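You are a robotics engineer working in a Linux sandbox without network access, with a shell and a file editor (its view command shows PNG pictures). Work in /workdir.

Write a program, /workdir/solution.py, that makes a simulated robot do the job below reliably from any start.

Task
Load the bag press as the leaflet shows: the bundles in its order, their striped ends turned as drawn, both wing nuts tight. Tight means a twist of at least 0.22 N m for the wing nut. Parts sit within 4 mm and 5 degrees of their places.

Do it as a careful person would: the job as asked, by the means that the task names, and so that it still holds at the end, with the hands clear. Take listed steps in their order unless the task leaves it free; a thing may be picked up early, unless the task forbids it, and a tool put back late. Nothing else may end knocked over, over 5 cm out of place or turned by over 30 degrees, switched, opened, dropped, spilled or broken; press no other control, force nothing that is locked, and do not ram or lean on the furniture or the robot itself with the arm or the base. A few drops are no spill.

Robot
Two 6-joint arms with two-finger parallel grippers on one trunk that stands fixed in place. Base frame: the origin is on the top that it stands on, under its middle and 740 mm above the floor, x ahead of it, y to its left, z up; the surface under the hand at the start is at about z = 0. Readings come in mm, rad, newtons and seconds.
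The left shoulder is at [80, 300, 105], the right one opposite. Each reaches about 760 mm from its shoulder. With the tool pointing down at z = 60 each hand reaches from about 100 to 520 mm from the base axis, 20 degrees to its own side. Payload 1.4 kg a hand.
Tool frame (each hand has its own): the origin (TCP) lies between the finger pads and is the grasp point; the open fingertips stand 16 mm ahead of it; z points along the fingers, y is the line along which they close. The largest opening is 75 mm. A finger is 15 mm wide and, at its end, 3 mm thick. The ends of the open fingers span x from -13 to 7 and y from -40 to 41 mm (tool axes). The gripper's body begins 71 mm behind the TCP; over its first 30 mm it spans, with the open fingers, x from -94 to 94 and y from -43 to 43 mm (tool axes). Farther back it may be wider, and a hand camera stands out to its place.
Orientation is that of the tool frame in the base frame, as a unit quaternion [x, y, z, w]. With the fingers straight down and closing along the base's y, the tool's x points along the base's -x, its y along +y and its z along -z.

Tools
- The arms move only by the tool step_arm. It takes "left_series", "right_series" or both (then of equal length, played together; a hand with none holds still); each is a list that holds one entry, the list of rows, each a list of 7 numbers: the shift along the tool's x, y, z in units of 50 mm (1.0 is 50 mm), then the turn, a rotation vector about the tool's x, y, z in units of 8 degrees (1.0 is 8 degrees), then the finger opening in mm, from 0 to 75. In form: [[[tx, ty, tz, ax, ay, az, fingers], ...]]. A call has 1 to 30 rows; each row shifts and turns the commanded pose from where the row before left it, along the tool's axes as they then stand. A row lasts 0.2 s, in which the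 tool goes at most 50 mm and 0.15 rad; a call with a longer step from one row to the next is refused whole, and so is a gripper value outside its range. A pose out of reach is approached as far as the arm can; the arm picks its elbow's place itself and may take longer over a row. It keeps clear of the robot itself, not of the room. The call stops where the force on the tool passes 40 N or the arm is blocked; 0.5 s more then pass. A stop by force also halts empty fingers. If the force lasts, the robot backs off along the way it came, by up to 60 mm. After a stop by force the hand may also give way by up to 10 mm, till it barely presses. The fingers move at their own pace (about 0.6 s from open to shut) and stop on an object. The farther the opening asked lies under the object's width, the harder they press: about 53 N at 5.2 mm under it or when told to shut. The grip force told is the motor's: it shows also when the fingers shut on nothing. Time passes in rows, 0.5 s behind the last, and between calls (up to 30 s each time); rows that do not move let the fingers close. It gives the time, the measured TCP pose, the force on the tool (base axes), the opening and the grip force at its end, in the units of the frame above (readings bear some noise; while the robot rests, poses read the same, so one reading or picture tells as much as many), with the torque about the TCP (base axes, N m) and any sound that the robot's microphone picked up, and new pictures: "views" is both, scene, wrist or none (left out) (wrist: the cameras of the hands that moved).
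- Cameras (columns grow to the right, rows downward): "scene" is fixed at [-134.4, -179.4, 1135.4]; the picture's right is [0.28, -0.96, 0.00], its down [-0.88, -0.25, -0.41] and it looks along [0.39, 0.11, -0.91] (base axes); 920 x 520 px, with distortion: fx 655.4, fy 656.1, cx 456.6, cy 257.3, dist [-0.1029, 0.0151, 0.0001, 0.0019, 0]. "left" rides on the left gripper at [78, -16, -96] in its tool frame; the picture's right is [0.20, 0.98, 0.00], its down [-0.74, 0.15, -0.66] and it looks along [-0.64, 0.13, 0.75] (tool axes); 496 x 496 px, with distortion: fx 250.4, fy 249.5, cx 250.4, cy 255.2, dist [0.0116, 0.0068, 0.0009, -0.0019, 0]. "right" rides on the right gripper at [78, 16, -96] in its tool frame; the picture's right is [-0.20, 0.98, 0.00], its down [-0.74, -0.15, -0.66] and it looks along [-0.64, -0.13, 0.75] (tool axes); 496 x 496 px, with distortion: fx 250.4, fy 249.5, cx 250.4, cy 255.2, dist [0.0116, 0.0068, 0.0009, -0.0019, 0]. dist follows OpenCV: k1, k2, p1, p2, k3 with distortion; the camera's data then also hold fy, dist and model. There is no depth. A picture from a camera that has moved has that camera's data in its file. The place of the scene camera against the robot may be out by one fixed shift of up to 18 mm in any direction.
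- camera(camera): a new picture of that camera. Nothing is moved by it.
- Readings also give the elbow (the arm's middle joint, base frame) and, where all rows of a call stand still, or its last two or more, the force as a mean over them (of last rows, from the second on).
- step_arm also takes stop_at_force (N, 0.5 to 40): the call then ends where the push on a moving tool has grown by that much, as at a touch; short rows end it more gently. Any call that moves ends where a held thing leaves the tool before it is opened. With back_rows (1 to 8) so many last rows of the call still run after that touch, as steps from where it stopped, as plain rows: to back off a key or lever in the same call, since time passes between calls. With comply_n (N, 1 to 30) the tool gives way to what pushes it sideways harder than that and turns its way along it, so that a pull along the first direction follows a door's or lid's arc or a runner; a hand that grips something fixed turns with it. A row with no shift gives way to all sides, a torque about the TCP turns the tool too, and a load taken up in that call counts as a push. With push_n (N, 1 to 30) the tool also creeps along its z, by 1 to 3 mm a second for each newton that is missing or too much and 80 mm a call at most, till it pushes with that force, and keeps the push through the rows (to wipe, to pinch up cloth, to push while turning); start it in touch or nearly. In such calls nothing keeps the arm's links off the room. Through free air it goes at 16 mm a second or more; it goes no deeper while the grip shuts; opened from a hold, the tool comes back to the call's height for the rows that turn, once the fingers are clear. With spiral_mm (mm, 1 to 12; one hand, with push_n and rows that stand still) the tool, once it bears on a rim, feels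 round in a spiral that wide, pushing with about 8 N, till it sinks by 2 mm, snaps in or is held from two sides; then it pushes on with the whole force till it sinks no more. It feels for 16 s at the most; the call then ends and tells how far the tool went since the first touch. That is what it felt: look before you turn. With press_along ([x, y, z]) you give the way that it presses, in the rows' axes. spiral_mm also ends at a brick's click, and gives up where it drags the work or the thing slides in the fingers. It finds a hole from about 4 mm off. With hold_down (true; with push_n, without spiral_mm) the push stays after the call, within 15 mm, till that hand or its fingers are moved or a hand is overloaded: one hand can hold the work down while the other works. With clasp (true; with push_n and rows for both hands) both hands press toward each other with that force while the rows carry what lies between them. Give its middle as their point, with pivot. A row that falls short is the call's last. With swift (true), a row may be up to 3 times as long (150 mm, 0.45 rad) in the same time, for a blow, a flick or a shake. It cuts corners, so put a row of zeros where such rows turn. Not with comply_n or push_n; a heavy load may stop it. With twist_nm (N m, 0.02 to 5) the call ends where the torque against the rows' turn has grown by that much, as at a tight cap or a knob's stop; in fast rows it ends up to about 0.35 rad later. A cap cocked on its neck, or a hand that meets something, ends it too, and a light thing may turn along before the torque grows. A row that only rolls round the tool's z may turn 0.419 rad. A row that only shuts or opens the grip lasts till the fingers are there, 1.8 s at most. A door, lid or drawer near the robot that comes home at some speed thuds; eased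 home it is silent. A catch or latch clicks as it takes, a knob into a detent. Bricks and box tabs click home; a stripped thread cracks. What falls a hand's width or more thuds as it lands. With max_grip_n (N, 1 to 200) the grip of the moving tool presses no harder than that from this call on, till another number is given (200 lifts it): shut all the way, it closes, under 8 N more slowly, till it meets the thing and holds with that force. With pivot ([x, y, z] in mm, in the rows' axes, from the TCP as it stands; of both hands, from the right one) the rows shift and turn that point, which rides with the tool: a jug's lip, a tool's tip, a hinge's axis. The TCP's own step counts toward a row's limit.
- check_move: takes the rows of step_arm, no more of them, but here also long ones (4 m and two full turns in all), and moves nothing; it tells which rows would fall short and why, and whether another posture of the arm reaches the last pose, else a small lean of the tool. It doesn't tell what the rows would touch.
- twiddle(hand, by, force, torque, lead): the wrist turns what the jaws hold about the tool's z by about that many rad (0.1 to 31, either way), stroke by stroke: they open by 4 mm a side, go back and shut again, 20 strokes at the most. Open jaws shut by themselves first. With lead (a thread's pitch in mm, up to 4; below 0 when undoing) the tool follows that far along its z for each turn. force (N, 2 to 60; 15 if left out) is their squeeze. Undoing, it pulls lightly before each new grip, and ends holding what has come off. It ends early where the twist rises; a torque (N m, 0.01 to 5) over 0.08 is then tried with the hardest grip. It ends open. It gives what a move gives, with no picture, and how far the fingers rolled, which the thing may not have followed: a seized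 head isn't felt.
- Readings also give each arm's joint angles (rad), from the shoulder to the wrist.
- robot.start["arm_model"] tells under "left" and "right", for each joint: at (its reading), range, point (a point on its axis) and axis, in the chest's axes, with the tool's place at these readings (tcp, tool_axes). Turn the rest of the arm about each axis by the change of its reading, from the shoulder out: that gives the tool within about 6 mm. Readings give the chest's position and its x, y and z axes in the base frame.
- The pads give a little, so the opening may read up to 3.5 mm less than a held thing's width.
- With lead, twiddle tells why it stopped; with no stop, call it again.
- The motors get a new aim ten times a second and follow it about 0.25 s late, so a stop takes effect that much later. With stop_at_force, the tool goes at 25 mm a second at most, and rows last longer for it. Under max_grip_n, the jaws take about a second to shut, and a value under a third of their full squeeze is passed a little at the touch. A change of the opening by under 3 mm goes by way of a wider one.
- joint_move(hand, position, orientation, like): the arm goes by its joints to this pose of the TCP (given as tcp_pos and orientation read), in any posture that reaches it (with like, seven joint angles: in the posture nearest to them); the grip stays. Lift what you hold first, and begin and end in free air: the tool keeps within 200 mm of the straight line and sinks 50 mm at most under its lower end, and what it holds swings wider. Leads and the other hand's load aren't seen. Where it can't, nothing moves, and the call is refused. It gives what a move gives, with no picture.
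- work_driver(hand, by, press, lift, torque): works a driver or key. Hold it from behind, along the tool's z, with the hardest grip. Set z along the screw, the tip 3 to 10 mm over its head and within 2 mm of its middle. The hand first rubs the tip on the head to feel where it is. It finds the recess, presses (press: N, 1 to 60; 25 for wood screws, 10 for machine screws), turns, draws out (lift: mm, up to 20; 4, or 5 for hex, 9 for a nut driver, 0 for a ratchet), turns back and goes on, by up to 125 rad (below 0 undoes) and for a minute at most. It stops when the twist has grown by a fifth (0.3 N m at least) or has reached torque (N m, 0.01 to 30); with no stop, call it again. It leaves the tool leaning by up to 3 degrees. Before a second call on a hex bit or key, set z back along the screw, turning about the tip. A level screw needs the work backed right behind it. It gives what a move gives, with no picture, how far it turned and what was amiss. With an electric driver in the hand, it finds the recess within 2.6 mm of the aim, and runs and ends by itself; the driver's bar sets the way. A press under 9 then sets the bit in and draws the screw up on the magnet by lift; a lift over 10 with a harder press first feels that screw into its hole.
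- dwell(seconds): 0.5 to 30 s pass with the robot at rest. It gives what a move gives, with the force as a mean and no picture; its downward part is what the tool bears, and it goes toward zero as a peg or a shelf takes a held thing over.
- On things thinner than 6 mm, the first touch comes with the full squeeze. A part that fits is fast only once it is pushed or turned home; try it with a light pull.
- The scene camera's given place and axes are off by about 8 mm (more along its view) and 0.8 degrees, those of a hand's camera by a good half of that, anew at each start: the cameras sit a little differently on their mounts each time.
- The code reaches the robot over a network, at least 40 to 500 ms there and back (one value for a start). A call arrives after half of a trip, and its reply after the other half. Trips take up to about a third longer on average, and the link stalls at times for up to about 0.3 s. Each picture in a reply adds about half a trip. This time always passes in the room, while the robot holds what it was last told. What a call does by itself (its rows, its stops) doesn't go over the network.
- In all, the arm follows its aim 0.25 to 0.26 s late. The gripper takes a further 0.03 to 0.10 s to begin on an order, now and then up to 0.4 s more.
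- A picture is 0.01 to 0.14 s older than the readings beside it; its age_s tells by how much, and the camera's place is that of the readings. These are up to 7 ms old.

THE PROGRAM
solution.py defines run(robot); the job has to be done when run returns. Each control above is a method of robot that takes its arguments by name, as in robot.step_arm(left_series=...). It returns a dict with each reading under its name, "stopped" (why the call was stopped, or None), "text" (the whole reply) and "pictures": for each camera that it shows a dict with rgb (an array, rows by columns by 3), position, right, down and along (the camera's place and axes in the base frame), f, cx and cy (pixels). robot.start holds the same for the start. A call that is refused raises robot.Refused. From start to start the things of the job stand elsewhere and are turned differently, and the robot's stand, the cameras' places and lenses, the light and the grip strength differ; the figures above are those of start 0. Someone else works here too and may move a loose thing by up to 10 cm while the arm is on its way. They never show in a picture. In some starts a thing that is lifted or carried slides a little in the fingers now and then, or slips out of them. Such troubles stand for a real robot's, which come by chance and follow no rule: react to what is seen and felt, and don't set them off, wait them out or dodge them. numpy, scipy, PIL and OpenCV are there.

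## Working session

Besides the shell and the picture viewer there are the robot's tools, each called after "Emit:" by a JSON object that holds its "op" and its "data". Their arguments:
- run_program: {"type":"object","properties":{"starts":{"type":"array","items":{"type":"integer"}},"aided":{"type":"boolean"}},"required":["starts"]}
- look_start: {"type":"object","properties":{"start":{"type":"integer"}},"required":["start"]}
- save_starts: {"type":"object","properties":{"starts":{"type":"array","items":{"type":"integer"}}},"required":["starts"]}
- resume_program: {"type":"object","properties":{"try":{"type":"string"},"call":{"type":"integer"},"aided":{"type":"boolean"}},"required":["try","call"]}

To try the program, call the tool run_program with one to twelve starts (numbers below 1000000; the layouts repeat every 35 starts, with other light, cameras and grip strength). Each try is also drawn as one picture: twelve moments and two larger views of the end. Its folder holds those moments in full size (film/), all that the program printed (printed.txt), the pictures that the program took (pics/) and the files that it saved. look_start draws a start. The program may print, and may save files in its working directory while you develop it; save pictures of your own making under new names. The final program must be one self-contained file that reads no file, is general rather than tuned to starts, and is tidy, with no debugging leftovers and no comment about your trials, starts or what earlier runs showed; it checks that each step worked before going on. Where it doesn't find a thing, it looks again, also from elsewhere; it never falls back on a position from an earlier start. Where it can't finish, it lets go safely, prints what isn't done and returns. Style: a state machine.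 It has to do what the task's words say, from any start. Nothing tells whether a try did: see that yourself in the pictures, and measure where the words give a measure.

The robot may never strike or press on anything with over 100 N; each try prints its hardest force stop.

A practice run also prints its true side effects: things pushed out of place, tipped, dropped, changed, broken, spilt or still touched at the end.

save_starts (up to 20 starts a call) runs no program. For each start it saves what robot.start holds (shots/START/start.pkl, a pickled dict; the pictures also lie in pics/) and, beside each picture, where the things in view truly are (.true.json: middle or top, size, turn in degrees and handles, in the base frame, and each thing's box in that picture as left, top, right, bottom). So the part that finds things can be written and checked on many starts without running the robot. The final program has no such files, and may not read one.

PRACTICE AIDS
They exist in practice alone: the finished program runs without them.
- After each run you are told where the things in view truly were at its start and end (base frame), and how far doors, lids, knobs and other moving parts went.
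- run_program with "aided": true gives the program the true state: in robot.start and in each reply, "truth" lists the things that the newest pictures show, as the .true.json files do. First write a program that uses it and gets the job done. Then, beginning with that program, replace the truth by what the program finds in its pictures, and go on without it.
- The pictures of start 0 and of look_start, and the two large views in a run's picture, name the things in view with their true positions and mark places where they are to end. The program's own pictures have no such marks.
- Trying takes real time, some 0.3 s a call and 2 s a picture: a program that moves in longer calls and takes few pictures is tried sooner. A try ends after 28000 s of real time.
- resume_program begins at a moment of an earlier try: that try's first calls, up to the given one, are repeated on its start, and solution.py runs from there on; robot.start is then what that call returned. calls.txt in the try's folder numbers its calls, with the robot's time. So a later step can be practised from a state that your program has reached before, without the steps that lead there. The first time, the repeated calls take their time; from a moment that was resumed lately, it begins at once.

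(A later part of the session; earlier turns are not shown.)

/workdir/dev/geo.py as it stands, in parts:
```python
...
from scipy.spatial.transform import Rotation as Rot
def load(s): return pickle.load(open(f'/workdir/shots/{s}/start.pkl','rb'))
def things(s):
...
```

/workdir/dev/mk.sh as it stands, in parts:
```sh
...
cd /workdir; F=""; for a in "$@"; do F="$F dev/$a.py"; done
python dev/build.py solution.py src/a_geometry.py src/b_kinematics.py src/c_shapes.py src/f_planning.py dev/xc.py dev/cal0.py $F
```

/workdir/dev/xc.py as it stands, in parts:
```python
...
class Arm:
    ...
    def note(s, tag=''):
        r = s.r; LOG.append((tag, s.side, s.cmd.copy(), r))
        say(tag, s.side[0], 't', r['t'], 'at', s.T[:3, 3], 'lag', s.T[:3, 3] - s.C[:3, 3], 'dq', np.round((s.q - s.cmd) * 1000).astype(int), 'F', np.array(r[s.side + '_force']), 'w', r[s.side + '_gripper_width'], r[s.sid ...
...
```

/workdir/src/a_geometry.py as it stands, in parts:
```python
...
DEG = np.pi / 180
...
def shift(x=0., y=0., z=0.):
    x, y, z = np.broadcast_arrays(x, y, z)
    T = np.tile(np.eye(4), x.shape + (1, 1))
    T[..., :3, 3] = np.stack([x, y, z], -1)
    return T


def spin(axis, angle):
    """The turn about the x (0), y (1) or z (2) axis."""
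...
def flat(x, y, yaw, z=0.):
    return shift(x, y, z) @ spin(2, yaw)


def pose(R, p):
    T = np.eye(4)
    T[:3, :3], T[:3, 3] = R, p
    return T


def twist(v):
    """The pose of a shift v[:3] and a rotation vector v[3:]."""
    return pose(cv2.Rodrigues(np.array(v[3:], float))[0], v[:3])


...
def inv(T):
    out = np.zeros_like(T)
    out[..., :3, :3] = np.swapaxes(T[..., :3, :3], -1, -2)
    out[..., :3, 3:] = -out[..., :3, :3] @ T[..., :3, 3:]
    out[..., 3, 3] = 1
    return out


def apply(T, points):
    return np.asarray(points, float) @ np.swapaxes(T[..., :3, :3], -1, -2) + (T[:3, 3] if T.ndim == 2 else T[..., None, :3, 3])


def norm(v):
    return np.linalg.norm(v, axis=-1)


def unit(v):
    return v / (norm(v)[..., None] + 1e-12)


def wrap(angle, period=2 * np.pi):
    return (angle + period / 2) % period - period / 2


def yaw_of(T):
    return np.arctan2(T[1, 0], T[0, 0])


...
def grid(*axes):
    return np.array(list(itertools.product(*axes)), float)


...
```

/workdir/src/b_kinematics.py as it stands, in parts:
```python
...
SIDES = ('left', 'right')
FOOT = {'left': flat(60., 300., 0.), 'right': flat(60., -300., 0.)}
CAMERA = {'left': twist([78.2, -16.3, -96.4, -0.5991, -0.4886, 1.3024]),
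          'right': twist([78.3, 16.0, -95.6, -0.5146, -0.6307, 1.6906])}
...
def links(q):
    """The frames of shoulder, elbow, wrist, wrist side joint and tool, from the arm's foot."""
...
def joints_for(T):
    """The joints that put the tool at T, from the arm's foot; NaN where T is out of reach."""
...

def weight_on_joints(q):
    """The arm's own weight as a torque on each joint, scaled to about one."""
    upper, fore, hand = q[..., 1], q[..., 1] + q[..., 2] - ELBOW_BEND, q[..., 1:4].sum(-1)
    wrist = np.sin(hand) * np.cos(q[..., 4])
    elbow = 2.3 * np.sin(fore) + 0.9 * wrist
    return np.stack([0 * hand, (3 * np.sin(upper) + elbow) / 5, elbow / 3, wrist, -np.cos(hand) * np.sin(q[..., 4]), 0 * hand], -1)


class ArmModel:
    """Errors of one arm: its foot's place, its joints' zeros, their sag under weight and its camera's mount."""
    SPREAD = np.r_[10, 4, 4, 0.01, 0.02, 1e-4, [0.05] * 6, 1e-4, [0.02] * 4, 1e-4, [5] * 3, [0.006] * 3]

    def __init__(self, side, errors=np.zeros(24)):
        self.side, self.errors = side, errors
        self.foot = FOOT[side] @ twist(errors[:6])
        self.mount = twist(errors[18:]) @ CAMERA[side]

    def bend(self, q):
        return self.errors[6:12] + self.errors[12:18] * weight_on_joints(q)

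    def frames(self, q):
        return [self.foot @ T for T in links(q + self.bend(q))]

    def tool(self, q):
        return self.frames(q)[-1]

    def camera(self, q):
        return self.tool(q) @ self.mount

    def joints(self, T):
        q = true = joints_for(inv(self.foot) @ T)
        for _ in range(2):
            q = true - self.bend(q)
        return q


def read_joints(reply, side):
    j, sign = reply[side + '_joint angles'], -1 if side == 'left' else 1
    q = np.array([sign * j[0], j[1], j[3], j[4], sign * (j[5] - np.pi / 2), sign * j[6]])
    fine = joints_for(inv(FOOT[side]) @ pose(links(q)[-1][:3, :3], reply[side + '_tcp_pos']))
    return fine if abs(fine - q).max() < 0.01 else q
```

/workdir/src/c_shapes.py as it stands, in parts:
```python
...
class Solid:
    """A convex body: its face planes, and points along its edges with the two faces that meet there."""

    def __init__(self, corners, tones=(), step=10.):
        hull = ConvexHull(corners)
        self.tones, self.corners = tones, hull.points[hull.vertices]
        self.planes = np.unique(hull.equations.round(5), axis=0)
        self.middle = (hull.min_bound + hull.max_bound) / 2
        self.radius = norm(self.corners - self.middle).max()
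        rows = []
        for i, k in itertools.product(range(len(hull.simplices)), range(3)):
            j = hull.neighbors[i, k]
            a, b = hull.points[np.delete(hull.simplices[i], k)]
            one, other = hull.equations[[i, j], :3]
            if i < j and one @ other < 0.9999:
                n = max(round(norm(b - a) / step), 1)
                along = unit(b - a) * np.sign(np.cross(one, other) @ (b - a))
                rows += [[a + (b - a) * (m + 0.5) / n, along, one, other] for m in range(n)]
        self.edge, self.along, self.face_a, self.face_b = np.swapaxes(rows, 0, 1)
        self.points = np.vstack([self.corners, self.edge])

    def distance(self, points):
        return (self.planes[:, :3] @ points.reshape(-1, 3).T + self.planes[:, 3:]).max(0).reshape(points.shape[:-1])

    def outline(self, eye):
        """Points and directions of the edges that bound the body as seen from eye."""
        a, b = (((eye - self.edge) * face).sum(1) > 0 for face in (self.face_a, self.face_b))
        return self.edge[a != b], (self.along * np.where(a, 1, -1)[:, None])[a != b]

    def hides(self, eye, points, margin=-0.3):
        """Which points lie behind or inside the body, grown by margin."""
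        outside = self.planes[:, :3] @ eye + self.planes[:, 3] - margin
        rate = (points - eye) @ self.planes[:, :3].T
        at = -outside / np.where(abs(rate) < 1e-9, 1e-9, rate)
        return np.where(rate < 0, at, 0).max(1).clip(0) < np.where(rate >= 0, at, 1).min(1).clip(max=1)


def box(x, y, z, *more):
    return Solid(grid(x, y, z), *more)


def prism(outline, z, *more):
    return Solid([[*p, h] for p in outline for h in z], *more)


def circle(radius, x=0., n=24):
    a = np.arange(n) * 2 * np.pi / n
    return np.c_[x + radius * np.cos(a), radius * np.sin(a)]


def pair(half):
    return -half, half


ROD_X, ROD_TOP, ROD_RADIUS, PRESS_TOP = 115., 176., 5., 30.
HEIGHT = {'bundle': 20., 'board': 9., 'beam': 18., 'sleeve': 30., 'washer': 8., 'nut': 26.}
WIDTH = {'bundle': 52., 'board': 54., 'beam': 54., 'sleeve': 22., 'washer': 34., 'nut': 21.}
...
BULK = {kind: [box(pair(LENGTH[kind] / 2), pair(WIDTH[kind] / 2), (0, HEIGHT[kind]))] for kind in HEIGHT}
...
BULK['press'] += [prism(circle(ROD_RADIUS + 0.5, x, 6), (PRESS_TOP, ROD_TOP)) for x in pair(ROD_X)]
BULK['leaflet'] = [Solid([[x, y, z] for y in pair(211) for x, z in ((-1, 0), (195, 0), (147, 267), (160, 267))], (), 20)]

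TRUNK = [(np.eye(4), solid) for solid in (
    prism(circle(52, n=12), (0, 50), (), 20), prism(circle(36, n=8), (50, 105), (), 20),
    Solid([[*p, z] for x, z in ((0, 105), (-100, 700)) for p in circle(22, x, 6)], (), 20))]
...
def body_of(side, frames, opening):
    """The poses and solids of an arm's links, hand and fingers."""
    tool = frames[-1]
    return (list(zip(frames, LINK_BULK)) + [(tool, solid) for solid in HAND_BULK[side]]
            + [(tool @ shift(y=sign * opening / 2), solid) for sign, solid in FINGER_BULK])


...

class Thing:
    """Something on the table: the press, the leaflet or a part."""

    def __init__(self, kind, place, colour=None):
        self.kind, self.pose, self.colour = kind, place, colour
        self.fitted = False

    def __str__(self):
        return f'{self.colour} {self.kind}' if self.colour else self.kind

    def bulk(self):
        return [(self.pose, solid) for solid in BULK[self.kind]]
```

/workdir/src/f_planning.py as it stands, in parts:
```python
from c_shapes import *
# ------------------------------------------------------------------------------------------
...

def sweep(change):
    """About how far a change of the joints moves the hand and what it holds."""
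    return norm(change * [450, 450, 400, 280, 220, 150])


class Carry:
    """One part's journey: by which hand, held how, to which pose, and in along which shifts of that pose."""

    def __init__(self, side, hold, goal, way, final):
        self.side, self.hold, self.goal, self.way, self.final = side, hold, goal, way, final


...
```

```bash
cd /workdir; python - <<'E'
import re
s=open('src/b_kinematics.py').read()
old=s[s.index('class ArmModel:'):s.index('def read_joints')]
new='''class ArmModel:
    """Errors of one arm: its foot's place, its joints' zeros, their sag under weight, its camera's mount,
    and a small rest that holds only near the present posture."""
    SPREAD = np.r_[10, 4, 4, 0.01, 0.02, 0, [0.05] * 6, 0, [0.015] * 4, 0, [5] * 3, [0.006] * 3, [0.4] * 3, [0.0015] * 3]

    def __init__(self, side, errors):
        self.side, self.errors = side, errors
        self.foot = FOOT[side] @ twist(errors[:6])
        self.mount = twist(errors[18:24]) @ CAMERA[side]
        self.rest = twist(errors[24:])

    def bend(self, q):
        return self.errors[6:12] + self.errors[12:18] * weight_on_joints(q)

    def frames(self, q):
        *frames, tool = (self.foot @ T for T in links(q + self.bend(q)))
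        return frames + [tool @ self.rest]

    def tool(self, q):
        return self.frames(q)[-1]

    def camera(self, q):
        return self.tool(q) @ self.mount

    def joints(self, T):
        q = true = joints_for(inv(self.foot) @ T @ inv(self.rest))
        for _ in range(2):
            q = true - self.bend(q)
        return q


'''
open('src/b_kinematics.py','w').write(s.replace(old,new))
s=open('src/c_shapes.py').read()
s=s.replace("def __init__(self, corners, tones=(), step=10.):","def __init__(self, corners, step=10., tones=0):")
s=s.replace("if i < j and one @ other < 0.9999:","if i < j and one @ other < 0.9999 and norm(b - a) > 0.5:")
s=s.replace("along = unit(b - a) * np.sign","along = (b - a) / n * np.sign")
s=s.replace("(), 20)","20)").replace("(), 30)","30)")
s=s.replace("def box(x, y, z, *more):\n    return Solid(grid(x, y, z), *more)","def box(x, y, z, step=10., tones=0):\n    return Solid(grid(x, y, z), step, tones)")
s=s.replace("def prism(outline, z, *more):\n    return Solid([[*p, h] for p in outline for h in z], *more)","def prism(outline, z, step=10., tones=0):\n    return Solid([[*p, h] for p in outline for h in z], step, tones)")
s=s.replace("BULK['leaflet'] =","BULK['ream'] = [box(pair(150), pair(100), (0, 30), 20)]\nBULK['leaflet'] =")
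old=s[s.index('class Thing:'):]
new='''TONES = {'table': [(-.19, -.13), (-.24, -.14)], 'grey': [(.01, -.02)], 'pine': [(.22, -.48), (.17, -.36), (.27, -.58)],
         'oak': [(.40, -.38), (.28, -.22), (.5, -.55)], 'orange': [(.62, -.93), (.45, -.75), (.8, -1.2)],
         'purple': [(.5, .85), (.28, .48)], 'pink': [(.48, .2), (.25, .12)], 'brass': [(.2, -.95), (.03, -1.), (.05, -.6)]}
TONE = {name: 1 << k for k, name in enumerate([*TONES, 'black', 'hole'])}
COLOURS = ('orange', 'purple', 'pink')
WOOD, PLAIN = TONE['pine'] | TONE['oak'], TONE['grey'] | TONE['black']


def looks(kind, colour):
    """The coloured solids that make up a thing's picture."""
    def hole(radius, x=0., z=HEIGHT.get(kind)):
        return prism(circle(radius, x, 16), (z - 0.02, z), tones=TONE['hole'])

    if kind == 'bundle':
        flap = [(x, y) for x, half in ((-17.5, 26), (-74, 26), (-90, 10)) for y in pair(half)]
        return [box(pair(17.5), pair(26), (0, 20), 6, TONE[colour]), box((65, 77), pair(25.5), (19.98, 20), 6, TONE[colour]),
                box((17.5, 90), pair(26), (0, 20), 6, PLAIN), prism(flap, (0, 20), 6, PLAIN)]
    if kind in ('board', 'beam'):
        return [Solid(BULK[kind][0].corners, 6, TONE['pine' if kind == 'board' else 'oak']), hole(6, ROD_X), hole(6, -ROD_X)]
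    if kind in ('sleeve', 'washer'):
        return [prism(circle(WIDTH[kind] / 2), (0, HEIGHT[kind]), 3, TONE['black'] if kind == 'sleeve' else PLAIN)]
    if kind == 'nut':
        wing = [(9, 2), (19, 5), (24, 10), (27, 17), (26, 22), (24, 26), (17, 24), (9, 12)]
        return [prism(circle(10.5), (0, 13), 3, TONE['brass'])] + [
            Solid([(sign * x, y, z) for x, z in wing for y in pair(2.5)], 3, TONE['brass']) for sign in (1, -1)]
    if kind == 'press':
        base = [grid(pair(145 - bevel), pair(45 - bevel), [z]) for bevel, z in ((2, 0), (0, 2), (0, 27), (3, PRESS_TOP))]
        return [Solid(np.vstack(base), 8, TONE['oak'])] + [
            Solid([[*p, z] for less, z in ((0, PRESS_TOP), (0, ROD_TOP - 1), (1, ROD_TOP)) for p in circle(ROD_RADIUS - less, x)], 6, PLAIN)
            for x in pair(ROD_X)]
    if kind == 'leaflet':
        return [Solid([[x + depth, y, z] for x, z in ((0, 0), (153, 265)) for y in pair(210) for depth in (0, 0.1)], 15, TONE['grey'])]
    return [Solid(BULK[kind][0].corners, 15, TONE['grey'])]


class Thing:
    """Something on the table.  Its pose is None while it is not known where it is."""

    def __init__(self, kind, colour=None):
        self.kind, self.colour, self.looks = kind, colour, looks(kind, colour)
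        self.pose = self.hand = self.hold = None
        self.fitted = kind == 'press'

    def __str__(self):
        return f'{self.colour} {self.kind}' if self.colour else self.kind

    def bulk(self):
        return [] if self.pose is None else [(self.pose, solid) for solid in BULK[self.kind]]


'''
open('src/c_shapes.py','w').write(s.replace(old,new))
E
cat > src/d_pictures.py <<'E'
from c_shapes import *
# ------------------------------------------------------------------------------------------
# Pictures.  Each pixel gets one of TONES by its log(red / green) and log(blue / green).
# ------------------------------------------------------------------------------------------

TABLE_RGB = np.float32([95, 115, 101])


def chroma(rgb, blur):
    smooth = cv2.GaussianBlur(rgb, (0, 0), blur) + 2
    return np.log(smooth[..., 0] / smooth[..., 1]), np.log(smooth[..., 2] / smooth[..., 1]), smooth.mean(2)


class Shot:
    """One picture, balanced on the table's green, with the arms' readings beside it."""

    def __init__(self, reply, camera):
        picture = reply['pictures'][camera]
        self.camera, self.dist = camera, np.array(picture['dist'], float)
        self.focal, self.centre = np.array([picture['f'], picture['fy']]), np.array([picture['cx'], picture['cy']])
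        axes = np.array([picture['right'], picture['down'], picture['along']]).T
        self.given = pose(Rotation.from_matrix(axes).as_matrix(), picture['position'])
        self.joints = {side: read_joints(reply, side) for side in SIDES}
        self.opening = {side: reply[side + '_gripper_width'] for side in SIDES}
        rgb = np.float32(picture['rgb'])
        red, blue, light = chroma(rgb, 1.)
        green = (red + blue < -0.22) & (red < -0.07) & (blue > -0.4) & (light > 30)
        self.rgb = rgb * (TABLE_RGB / np.median(rgb[green], 0)) if green.sum() > 500 else rgb
        self.size = np.array(rgb.shape[1::-1])
        red, blue, light = chroma(self.rgb, 0.8)
        misfit = [np.min([(red - a) ** 2 + 0.5 * (blue - b) ** 2 for a, b in samples], 0) for samples in TONES.values()]
        self.tones = (1 << np.argmin(misfit, 0)).astype(np.uint16)
        self.tones[(self.tones == TONE['grey']) & (light < 75)] = TONE['black']
        self.tones[[0, -1]] = self.tones[:, [0, -1]] = 0

    def project(self, points):
        """Pixels of points given in the camera's frame."""
        x, y = (np.clip(points[..., k] / points[..., 2].clip(1e-3), -1.3, 1.3) for k in (0, 1))
        k1, k2, p1, p2, k3 = self.dist
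        r = x * x + y * y
        scale = 1 + r * (k1 + r * (k2 + r * k3)) + 2 * (p1 * y + p2 * x)
        return np.stack([x * scale + p2 * r, y * scale + p1 * r], -1) * self.focal + self.centre

    def rays(self, pixels):
        flat_pixels = cv2.undistortPoints(((pixels - self.centre) / self.focal)[:, None], np.eye(3), self.dist)[:, 0]
        return np.c_[flat_pixels, np.ones(len(pixels))]

    def shows(self, points, border=5):
        pixels = self.project(points)
        return (points[..., 2] > 15) & (pixels > border).all(-1) & (pixels < self.size - border - 1).all(-1)

    def tone(self, pixels):
        """The tones at pixels; 0 outside the picture."""
        index = (pixels + 0.5).astype(int).clip(0, self.size - 1)
        return self.tones[index[..., 1], index[..., 0]]

    def colour(self, pixels):
        return cv2.remap(self.rgb, np.float32(pixels), None, cv2.INTER_LINEAR, borderMode=cv2.BORDER_REPLICATE)

    def find_edges(self, pixels, normals, tones, reach):
        """How far out along each normal lies an edge with the given tones on its inner side; NaN for none."""
        steps = int(2 * min(2.5 * reach.max(), 30)) + 4
        offsets = np.arange(-steps, steps + 1) / 2
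        line = pixels[:, None] + offsets[:, None] * normals[:, None]
        aside = normals[:, None, ::-1] * [1, -1]
        profile = sum(self.colour(line + k * aside) for k in (-1, 0, 1)) / 3
        contrast = norm(profile[:, 6:-2] - profile[:, 2:-6])
        seen, light, tones = self.tone(line), profile.sum(2), tones[:, None]
        inner, outer = seen[:, :-8], seen[:, 8:]
        fits = np.where(tones == TONE['hole'], light[:, :-8] < 0.75 * light[:, 8:],
                        (inner & np.where(tones & WOOD, WOOD, tones) > 0) & (outer & tones == 0))
        fits &= (inner > 0) & (outer > 0) & (contrast > 10) & (abs(offsets[4:-4]) < 2.5 * reach[:, None])
        merit = (fits * np.minimum(contrast, 50) * np.exp(-0.5 * (offsets[4:-4] / reach[:, None]) ** 2))[:, 1:-1]
        before, here, after = contrast[:, :-2], contrast[:, 1:-1], contrast[:, 2:]
        merit *= (here >= before) & (here >= after)
        best = np.arange(len(pixels)), merit.argmax(1)
        fine = 0.25 * (before - after)[best] / np.minimum((before - 2 * here + after)[best], -1e-6)
        return np.where(merit[best] > 0, offsets[5:-5][best[1]] + fine, np.nan)


E
cat > src/e_world.py <<'E'
from d_pictures import *
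# ------------------------------------------------------------------------------------------
# The world: one estimate of the arms' errors, the scene camera's place and the things' poses,
# improved by each picture as in a Kalman filter.
# ------------------------------------------------------------------------------------------

BLOCK = {'left': slice(0, 30), 'right': slice(30, 60), 'scene': slice(60, 66)}
ERRORS = np.r_[ArmModel.SPREAD, ArmModel.SPREAD, 10, 10, 16, [0.012] * 3]
ON_TABLE = np.array([6, 6, 0.03, 0.0002, 0.0002, 0.06])
EDGE_NOISE = 0.6


def climb(score, start, spread, rounds, tries=300):
    """A random search from start for the best score; spread is a matrix that scales the steps."""
    rng = np.random.default_rng(0)
    for k in range(rounds):
        samples = np.vstack([start, start + 0.6 ** k * rng.normal(size=(tries, len(spread))) @ spread])
        start = samples[score(samples).argmax()]
    return start


class Sighting:
    """How a thing showed: the length of outline in view, in pixels, the share of it that was found,
    and the share where the table showed instead."""

    def __init__(self, length=0., found=0., bare=0.):
        self.length, self.found, self.bare = length, found, bare
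        self.confirmed = length > 20 and found > 0.4 and bare < 0.12
        self.refuted = length > 20 and bare > 0.2


class World:
    def __init__(self):
        self.things = [Thing('press'), Thing('leaflet'), Thing('ream')] + [Thing('bundle', colour) for colour in COLOURS]
        self.things += [Thing(kind) for kind in ('board', 'board', 'beam') + 2 * ('sleeve',) + 2 * ('washer',) + 2 * ('nut',)]
        self.press, self.leaflet, self.parts = self.things[0], self.things[1], self.things[3:]
        self.block = {thing: slice(66 + 6 * k, 72 + 6 * k) for k, thing in enumerate(self.things)}
        self.errors, self.joints = np.zeros(66), {}
        self.doubt_all()

    def doubt_all(self):
        self.cov = np.diag(np.r_[ERRORS, np.tile(ON_TABLE, len(self.things))] ** 2)

    def doubt(self, thing, spread):
        """Forget how well the thing's pose was known, but for the given spread."""
        block = self.block[thing]
        self.cov[block] = self.cov[:, block] = 0
        self.cov[block, block] = np.diag(np.square(spread))

    def model(self, side, change=np.zeros(66)):
        return ArmModel(side, (self.errors + change[:66])[BLOCK[side]])

    def follow(self, joints):
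        """Take note of the arms' postures."""
        for side, q in joints.items():
            rest, kept = slice(BLOCK[side].stop - 6, BLOCK[side].stop), np.exp(-sweep(q - self.joints.get(side, q)) / 120)
            self.errors[rest] *= kept
            self.cov[rest] *= kept
            self.cov[:, rest] *= kept
            self.cov[rest, rest] += np.diag(ERRORS[rest] ** 2) * (1 - kept ** 2)
            self.joints[side] = q
        for thing in self.things:
            if thing.hand:
                thing.pose = self.model(thing.hand).tool(self.joints[thing.hand]) @ inv(thing.hold)

    def camera(self, shot, change=np.zeros(66)):
        if shot.camera == 'scene':
            return shot.given @ twist((self.errors + change[:66])[BLOCK['scene']])
        return self.model(shot.camera, change).camera(shot.joints[shot.camera])

    def in_view(self, shot, things, change):
        """The things' poses in the camera's frame, were the estimate changed by change."""
        places = [self.model(thing.hand, change).tool(shot.joints[thing.hand]) @ inv(thing.hold) if thing.hand else thing.pose
                  for thing in things]
        return inv(self.camera(shot, change)) @ np.array([T @ twist(change[self.block[thing]]) for thing, T in zip(things, places)])

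    def slopes(self, shot, things, change):
        """How each pose of in_view twists with each element of change."""
        slopes = np.zeros((len(things), 6, len(change)))
        back = inv(self.in_view(shot, things, change))
        for name in {shot.camera} | {thing.hand for thing in things if thing.hand}:
            for k in range(66)[BLOCK[name]]:
                D = back @ self.in_view(shot, things, change + 1e-5 * (np.arange(len(change)) == k)) * 1e5
                slopes[..., k] = D[:, [0, 1, 2, 2, 0, 1], [3, 3, 3, 1, 2, 0]]
        for slope, thing in zip(slopes, things):
            slope[:, self.block[thing]] = np.eye(6)
        return slopes

    def hidden(self, shot, points, things=(), change=None):
        """Which points, in the camera's frame, lie behind the robot or behind a thing."""
        known = [thing for thing in self.things if thing.pose is not None]
        change = np.zeros(len(self.cov)) if change is None else change
        robot = TRUNK + [item for side in SIDES for item in
                         body_of(side, self.model(side, change).frames(shot.joints[side]), shot.opening[side])]
        back = inv(self.camera(shot, change))
        screens = [(back @ T, solid) for T, solid in robot]
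        screens += [(M, solid) for thing, M in zip(known, self.in_view(shot, known, change) if known else []) for solid in thing.looks]
        hidden, rays = ~shot.shows(points), unit(points)
        for M, solid in screens:
            middle, back = apply(M, solid.middle), inv(M)
            near = ~hidden & (norm(np.cross(rays, middle)) < solid.radius)
            if near.any() and solid.distance(back[:3, 3]) > 12:
                hidden[near] = solid.hides(back[:3, 3], apply(back, points[near]))
        return hidden

    def outlines(self, shot, things, change):
        """The edge points of things that should show: owner, point, direction and tones of each."""
        poses = self.in_view(shot, things, change)
        pieces = [(k, *solid.outline(eye), solid.tones) for k, eye in enumerate(inv(poses)[:, :3, 3]) for solid in things[k].looks]
        owner, tones = (np.concatenate([[piece[i]] * len(piece[1]) for piece in pieces]).astype(int) for i in (0, 3))
        points, along = (np.vstack([piece[i] for piece in pieces]) for i in (1, 2))
        shown = ~self.hidden(shot, apply(poses[owner], points[:, None])[:, 0], things, change)
        return owner[shown], points[shown], along[shown], tones[shown]

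    def fit(self, shot, things):
        """The change that brings the things' outlines onto the picture's edges, what is then left of the doubt,
        and how each thing showed."""
        n = len(self.cov)
        change, narrowing = np.zeros(n), 1.
        for turn in range(7):
            if turn in (0, 1) and (turn == 0 or far):
                owner, points, along, tones = self.outlines(shot, things, change)
                if len(owner) < 5:
                    return np.zeros(n), self.cov, [Sighting()] * len(things)
                slopes = self.slopes(shot, things, change)[owner]
            poses = self.in_view(shot, things, change)[owner]
            nudged = apply(poses, points[:, None] + 0.01 * np.vstack([np.zeros(3), np.eye(3)]))
            pixels = shot.project(nudged)
            pixels, flow = pixels[:, 0], 100 * (pixels[:, 1:] - pixels[:, :1])
            tangents = np.einsum('nk,nkj->nj', along, flow)
            normals = unit(tangents)[:, ::-1] * [-1, 1]
            pulls = np.einsum('nkj,nj->nk', flow, normals)
            J = np.einsum('nk,nkj->nj', np.c_[pulls, np.cross(points, pulls)], slopes)
            doubt = np.sqrt(((J @ self.cov) * J).sum(1).clip(0))
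            if turn == 0:
                far = np.median(doubt) > 10
                if far:
                    change, narrowing = self.search(shot, pixels, flow, points, normals, tones, slopes), 0.4
                    continue
            reach = np.clip(1.5 * doubt, 1.5, 14) * narrowing + 0.8
            offsets = shot.find_edges(pixels, normals, tones, reach)
            weight = np.minimum(norm(tangents) / 6, 1) * np.isfinite(offsets) / EDGE_NOISE ** 2
            wanted = np.nan_to_num(offsets) + J @ change
            misfit = np.nan_to_num(offsets)
            for scale in (reach, reach / 2, reach / 2):
                weighted = J.T * (weight / (1 + (misfit / scale) ** 2))
                cov = np.linalg.solve(np.eye(n) + self.cov @ weighted @ J, self.cov)
                change = cov @ weighted @ wanted
                misfit = wanted - J @ change
            narrowing *= 0.5
            if reach.max() < 1.6:
                break
        length = norm(tangents).clip(max=12) * (tones != TONE['hole'])
        found, bare = np.isfinite(offsets) & (abs(misfit) < 1.2), shot.tone(pixels - 2 * normals) == TONE['table']
        sums = [np.bincount(owner, length * share, len(things)) for share in (1, found, bare & ~found)]
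        return change, (cov + cov.T) / 2, [Sighting(total, a / (total + 1e-9), b / (total + 1e-9)) for total, a, b in zip(*sums)]

    def search(self, shot, pixels, flow, points, normals, tones, slopes):
        """A rough change that lays the outlines on the right tones, however far off they are."""
        few = np.flatnonzero(tones != TONE['hole'])[::len(tones) // 300 + 1]
        moves = np.einsum('nkj,nki->inj', np.concatenate([flow, np.cross(points[:, :, None], flow, axis=1)], 1)[few], slopes[few])

        def score(changes):
            at = pixels[few] + np.tensordot(changes, moves, 1)
            inner, outer = (shot.tone(at + k * normals[few]) for k in (-4, 4))
            return ((inner & tones[few] > 0) * (1. + (outer == TONE['table'])) - (inner == TONE['table'])).sum(1)

        variances, axes = np.linalg.eigh(self.cov)
        return climb(score, np.zeros(len(self.cov)), (axes * np.sqrt(variances.clip(0))).T, 6, 1500)

    def accept(self, change, cov):
        self.errors, self.cov = self.errors + change[:66], cov
        for thing, block in self.block.items():
            if thing.hand:
                thing.hold = inv(twist(change[block])) @ thing.hold
            elif thing.pose is not None:
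                thing.pose = thing.pose @ twist(change[block])
        self.follow(self.joints)

    def see(self, shot, things=None):
        """Learn from a picture.  Returns how each thing showed; those that it refutes teach nothing."""
        self.follow(shot.joints)
        things = [thing for thing in things or self.things if thing.pose is not None]
        sightings = dict.fromkeys(self.things, Sighting())
        while things:
            change, cov, results = self.fit(shot, things)
            sightings.update(zip(things, results))
            if not any(result.refuted for result in results):
                self.accept(change, cov)
                break
            things = [thing for thing in things if not sightings[thing].refuted]
        return sightings

    def guesses(self, shot, thing):
        """Poses on the table where the picture's tones look like the thing, the likeliest first."""
        rng = np.random.default_rng(0)
        camera, solids = self.camera(shot), [solid for solid in thing.looks if solid.tones != TONE['hole']]
        rows, columns = np.nonzero(shot.tones & solids[0].tones)
        if len(rows) < 10:
            return []
        inner, outer, tones = [], [], []
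        for solid in solids:
            corners = solid.edge[rng.permutation(len(solid.edge))[np.arange(48 // len(solids)) % len(solid.edge)]]
            inner.append(corners + (solid.middle - corners) * rng.uniform(0.05, 0.45, (len(corners), 1)))
            tones += [solid.tones] * len(corners)
        inner = np.vstack(inner)
        rim = BULK[thing.kind][0]
        pick = rng.permutation(len(rim.edge))[:32]
        outer = rim.edge[pick] + 7 * unit((rim.face_a + rim.face_b)[pick] * [1, 1, 0])
        back = inv(camera)

        def score(places):
            poses = back @ flat(*places.T)
            inside, around = (shot.tone(shot.project(apply(poses, points))) for points in (inner, outer))
            return ((inside & tones > 0).mean(1) - (inside == TONE['table']).mean(1)
                    + 0.7 * (around == TONE['table']).mean(1) - 0.3 * (around & solids[0].tones > 0).mean(1))

        pick = rng.integers(len(rows), size=12000)
        rays = shot.rays(np.c_[columns[pick], rows[pick]]) @ camera[:3, :3].T
        yaws = rng.uniform(-np.pi, np.pi, len(pick))
        within = apply(spin(2, yaws), inner[rng.integers(48 // len(solids), size=(len(pick), 1))])[:, 0]
        places = np.c_[(camera[:3, 3] + rays * ((within[:, 2] - camera[2, 3]) / rays[:, 2].clip(max=-1e-3))[:, None] - within)[:, :2], yaws]
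        places = places[norm(places[:, :2] - [300, 0]) < 900]
        places, best = places[np.argsort(-score(places))], []
        while len(places) and len(best) < 6:
            best.append(climb(score, places[0], np.diag([rim.radius / 12 + 2] * 2 + [15 / (rim.radius + 30)]), 4, 200))
            places = places[norm(places[:, :2] - places[0, :2]) > rim.radius / 4 + 15]
        merits = score(np.array(best)) if best else np.zeros(0)
        return [flat(*best[k]) for k in np.argsort(-merits) if merits[k] > 0.7]

    def find(self, shot, thing):
        """Look for a thing whose place is not known.  Returns whether the picture shows it."""
        self.follow(shot.joints)
        for place in self.guesses(shot, thing):
            if any(solid.distance(apply(inv(T) @ place, thing.looks[0].middle)) < 3 for rest in self.things for T, solid in rest.bulk()):
                continue
            thing.pose = place
            self.doubt(thing, ON_TABLE * [1, 1, 1, 1, 1, 1 + 4 * (thing.kind == 'nut')])
            change, cov, (sighting,) = self.fit(shot, [thing])
            thing.note = sighting
            if sighting.confirmed:
                self.accept(change, cov)
                return True
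            thing.pose = None
        return False


E
python - <<'E'
s=open('/workdir/src/f_planning.py').read()
i=s.index('def sweep(change):'); j=s.index('class Carry:'); blk=s[i:j]
open('/workdir/src/f_planning.py','w').write((s[:i]+s[j:]).replace('from c_shapes import *','from e_world import *'))
b=open('/workdir/src/b_kinematics.py').read()
open('/workdir/src/b_kinematics.py','w').write(b.replace('def weight_on_joints',blk+'def weight_on_joints'))
E
cat > dev/vt.py <<'E'
import sys; sys.path[:0]=['/workdir/src','/workdir/dev']
from e_world import *
import pickle,time,json,geo
np.set_printoptions(precision=2,suppress=True,linewidth=200)
KIND={'press board':'board','top beam':'beam','spacer sleeve':'sleeve','thick washer':'washer','wing nut':'nut','blotting paper ream':'ream'}
def name(t): return KIND.get(t['name'],t['name'])
def true_pose(t):
    P=flat(*t['centre'][:2],t['yaw']*DEG,t['foot_top_z'][0])
    return P@spin(2,np.pi/2)@shift(-96) if t['name']=='leaflet' else P
def nearest(th,truth):
    c=[true_pose(t) for t in truth if name(t)==str(th)]
    if not c: return None
    P=min(c,key=lambda P:norm(P[:3,3]-th.pose[:3,3])); per={'bundle':2*np.pi,'leaflet':2*np.pi,'sleeve':1e-9,'washer':1e-9}.get(th.kind,np.pi)
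    return np.r_[th.pose[:3,3]-P[:3,3],np.degrees(wrap(yaw_of(th.pose)-yaw_of(P),per))]
PAL={1<<k:c for k,c in enumerate([(0,90,0),(220,220,220),(100,200,230),(30,70,130),(0,120,255),(200,0,130),(200,130,255),(0,255,255),(30,30,30)])}
def labels(shot):
    lut=np.zeros((1024,3),np.uint8)
    for k,c in PAL.items(): lut[k]=c
    return lut[shot.tones]
def overlay(w,shot,sc=1,things=None):
    im=cv2.resize((255*(np.clip(shot.rgb[...,::-1],0,255)/255)**.8).astype(np.uint8),None,fx=sc,fy=sc,interpolation=cv2.INTER_CUBIC)
    th=[t for t in things or w.things if t.pose is not None]
    if th:
        z=np.zeros(len(w.cov)); o,p,a,t=w.outlines(shot,th,z); uv=shot.project(apply(w.in_view(shot,th,z)[o],p[:,None])[:,0])
        for u in uv: cv2.circle(im,tuple((((u+.5)*sc-.5)*8).round().astype(int).tolist()),5,(0,0,255),-1,cv2.LINE_AA,3)
    return im
def sheet(ims,n,out='/workdir/tmp/a.png'):
    h=max(i.shape[0] for i in ims); w=max(i.shape[1] for i in ims); ims=[cv2.copyMakeBorder(i,0,h-i.shape[0],0,w-i.shape[1],0) for i in ims]
    while len(ims)%n: ims.append(ims[0]*0)
    cv2.imwrite(out,np.vstack([np.hstack(ims[i:i+n]) for i in range(0,len(ims),n)]))
E
cat > dev/t_scene.py <<'E'
from vt import *
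ims=[]
for s in map(int,sys.argv[1:]):
    r=pickle.load(open(f'/workdir/shots/{s}/start.pkl','rb')); sh=Shot(r,'scene'); w=World(); t0=time.time(); o=[]; tr=geo.things(s)
    for th in w.things:
        if w.find(sh,th):
            e=nearest(th,tr); o.append(f'{str(th)[:3]}:'+('' if e is None or norm(e[:2])<40 and abs(e[3])<12 else 'BAD')+'%.1f'%th.note.found)
        else: o.append(f'{str(th)[:3]}:--')
    print(s,' '.join(o),'%.1fs'%(time.time()-t0)); ims.append(overlay(w,sh))
sheet(ims[:4],2)
E
cd dev; OMP_NUM_THREADS=1 python t_scene.py 0 3 4 6 13 18 23
```

```text
0 pre:0.7 lea:-- rea:BAD0.6 ora:BAD0.6 pur:BAD0.5 pin:0.9 boa:1.0 boa:-- bea:0.9 sle:BAD0.8 sle:-- was:1.0 was:1.0 nut:0.7 nut:0.8 2.4s
3 pre:-- lea:BAD0.5 rea:BAD0.4 ora:0.8 pur:0.9 pin:BAD0.8 boa:1.0 boa:0.8 bea:BAD1.0 sle:BAD0.6 sle:BAD0.5 was:1.0 was:BAD0.5 nut:0.5 nut:-- 2.5s
4 pre:-- lea:-- rea:BAD0.4 ora:BAD0.4 pur:1.0 pin:0.9 boa:0.8 boa:0.8 bea:BAD0.5 sle:BAD0.5 sle:-- was:1.0 was:-- nut:0.6 nut:0.8 2.6s
6 pre:-- lea:-- rea:-- ora:BAD0.5 pur:0.9 pin:0.9 boa:1.0 boa:1.0 bea:1.0 sle:BAD0.7 sle:0.8 was:1.0 was:BAD0.5 nut:0.8 nut:0.8 2.3s
13 pre:0.9 lea:BAD1.0 rea:BAD0.4 ora:-- pur:0.9 pin:0.9 boa:0.8 boa:BAD0.9 bea:BAD0.9 sle:-- sle:-- was:1.0 was:-- nut:0.7 nut:0.5 2.0s
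18 pre:0.8 lea:BAD0.4 rea:0.8 ora:-- pur:0.9 pin:0.9 boa:0.9 boa:0.8 bea:1.0 sle:BAD0.6 sle:BAD0.4 was:1.0 was:BAD0.6 nut:0.8 nut:-- 1.6s
23 pre:0.7 lea:-- rea:BAD0.6 ora:0.7 pur:BAD0.5 pin:0.9 boa:0.9 boa:1.0 bea:0.9 sle:0.5 sle:0.5 was:1.0 was:BAD0.7 nut:0.4 nut:BAD0.7 1.7s
```

```bash
cd /workdir/dev; cat > ../tmp/q.py <<'E'
import sys; sys.path[:0]=['/workdir/dev']
from vt import *
ims=[]
for s in (0,3,4):
    r=pickle.load(open(f'/workdir/shots/{s}/start.pkl','rb')); sh=Shot(r,'scene'); w=World()
    for th in w.things: w.find(sh,th)
    ims+=[overlay(w,sh)[:470,60:860],labels(sh)[:470,60:860]]
sheet(ims,2)
E
OMP_NUM_THREADS=1 python ../tmp/q.py
```

```text
(no output)
```

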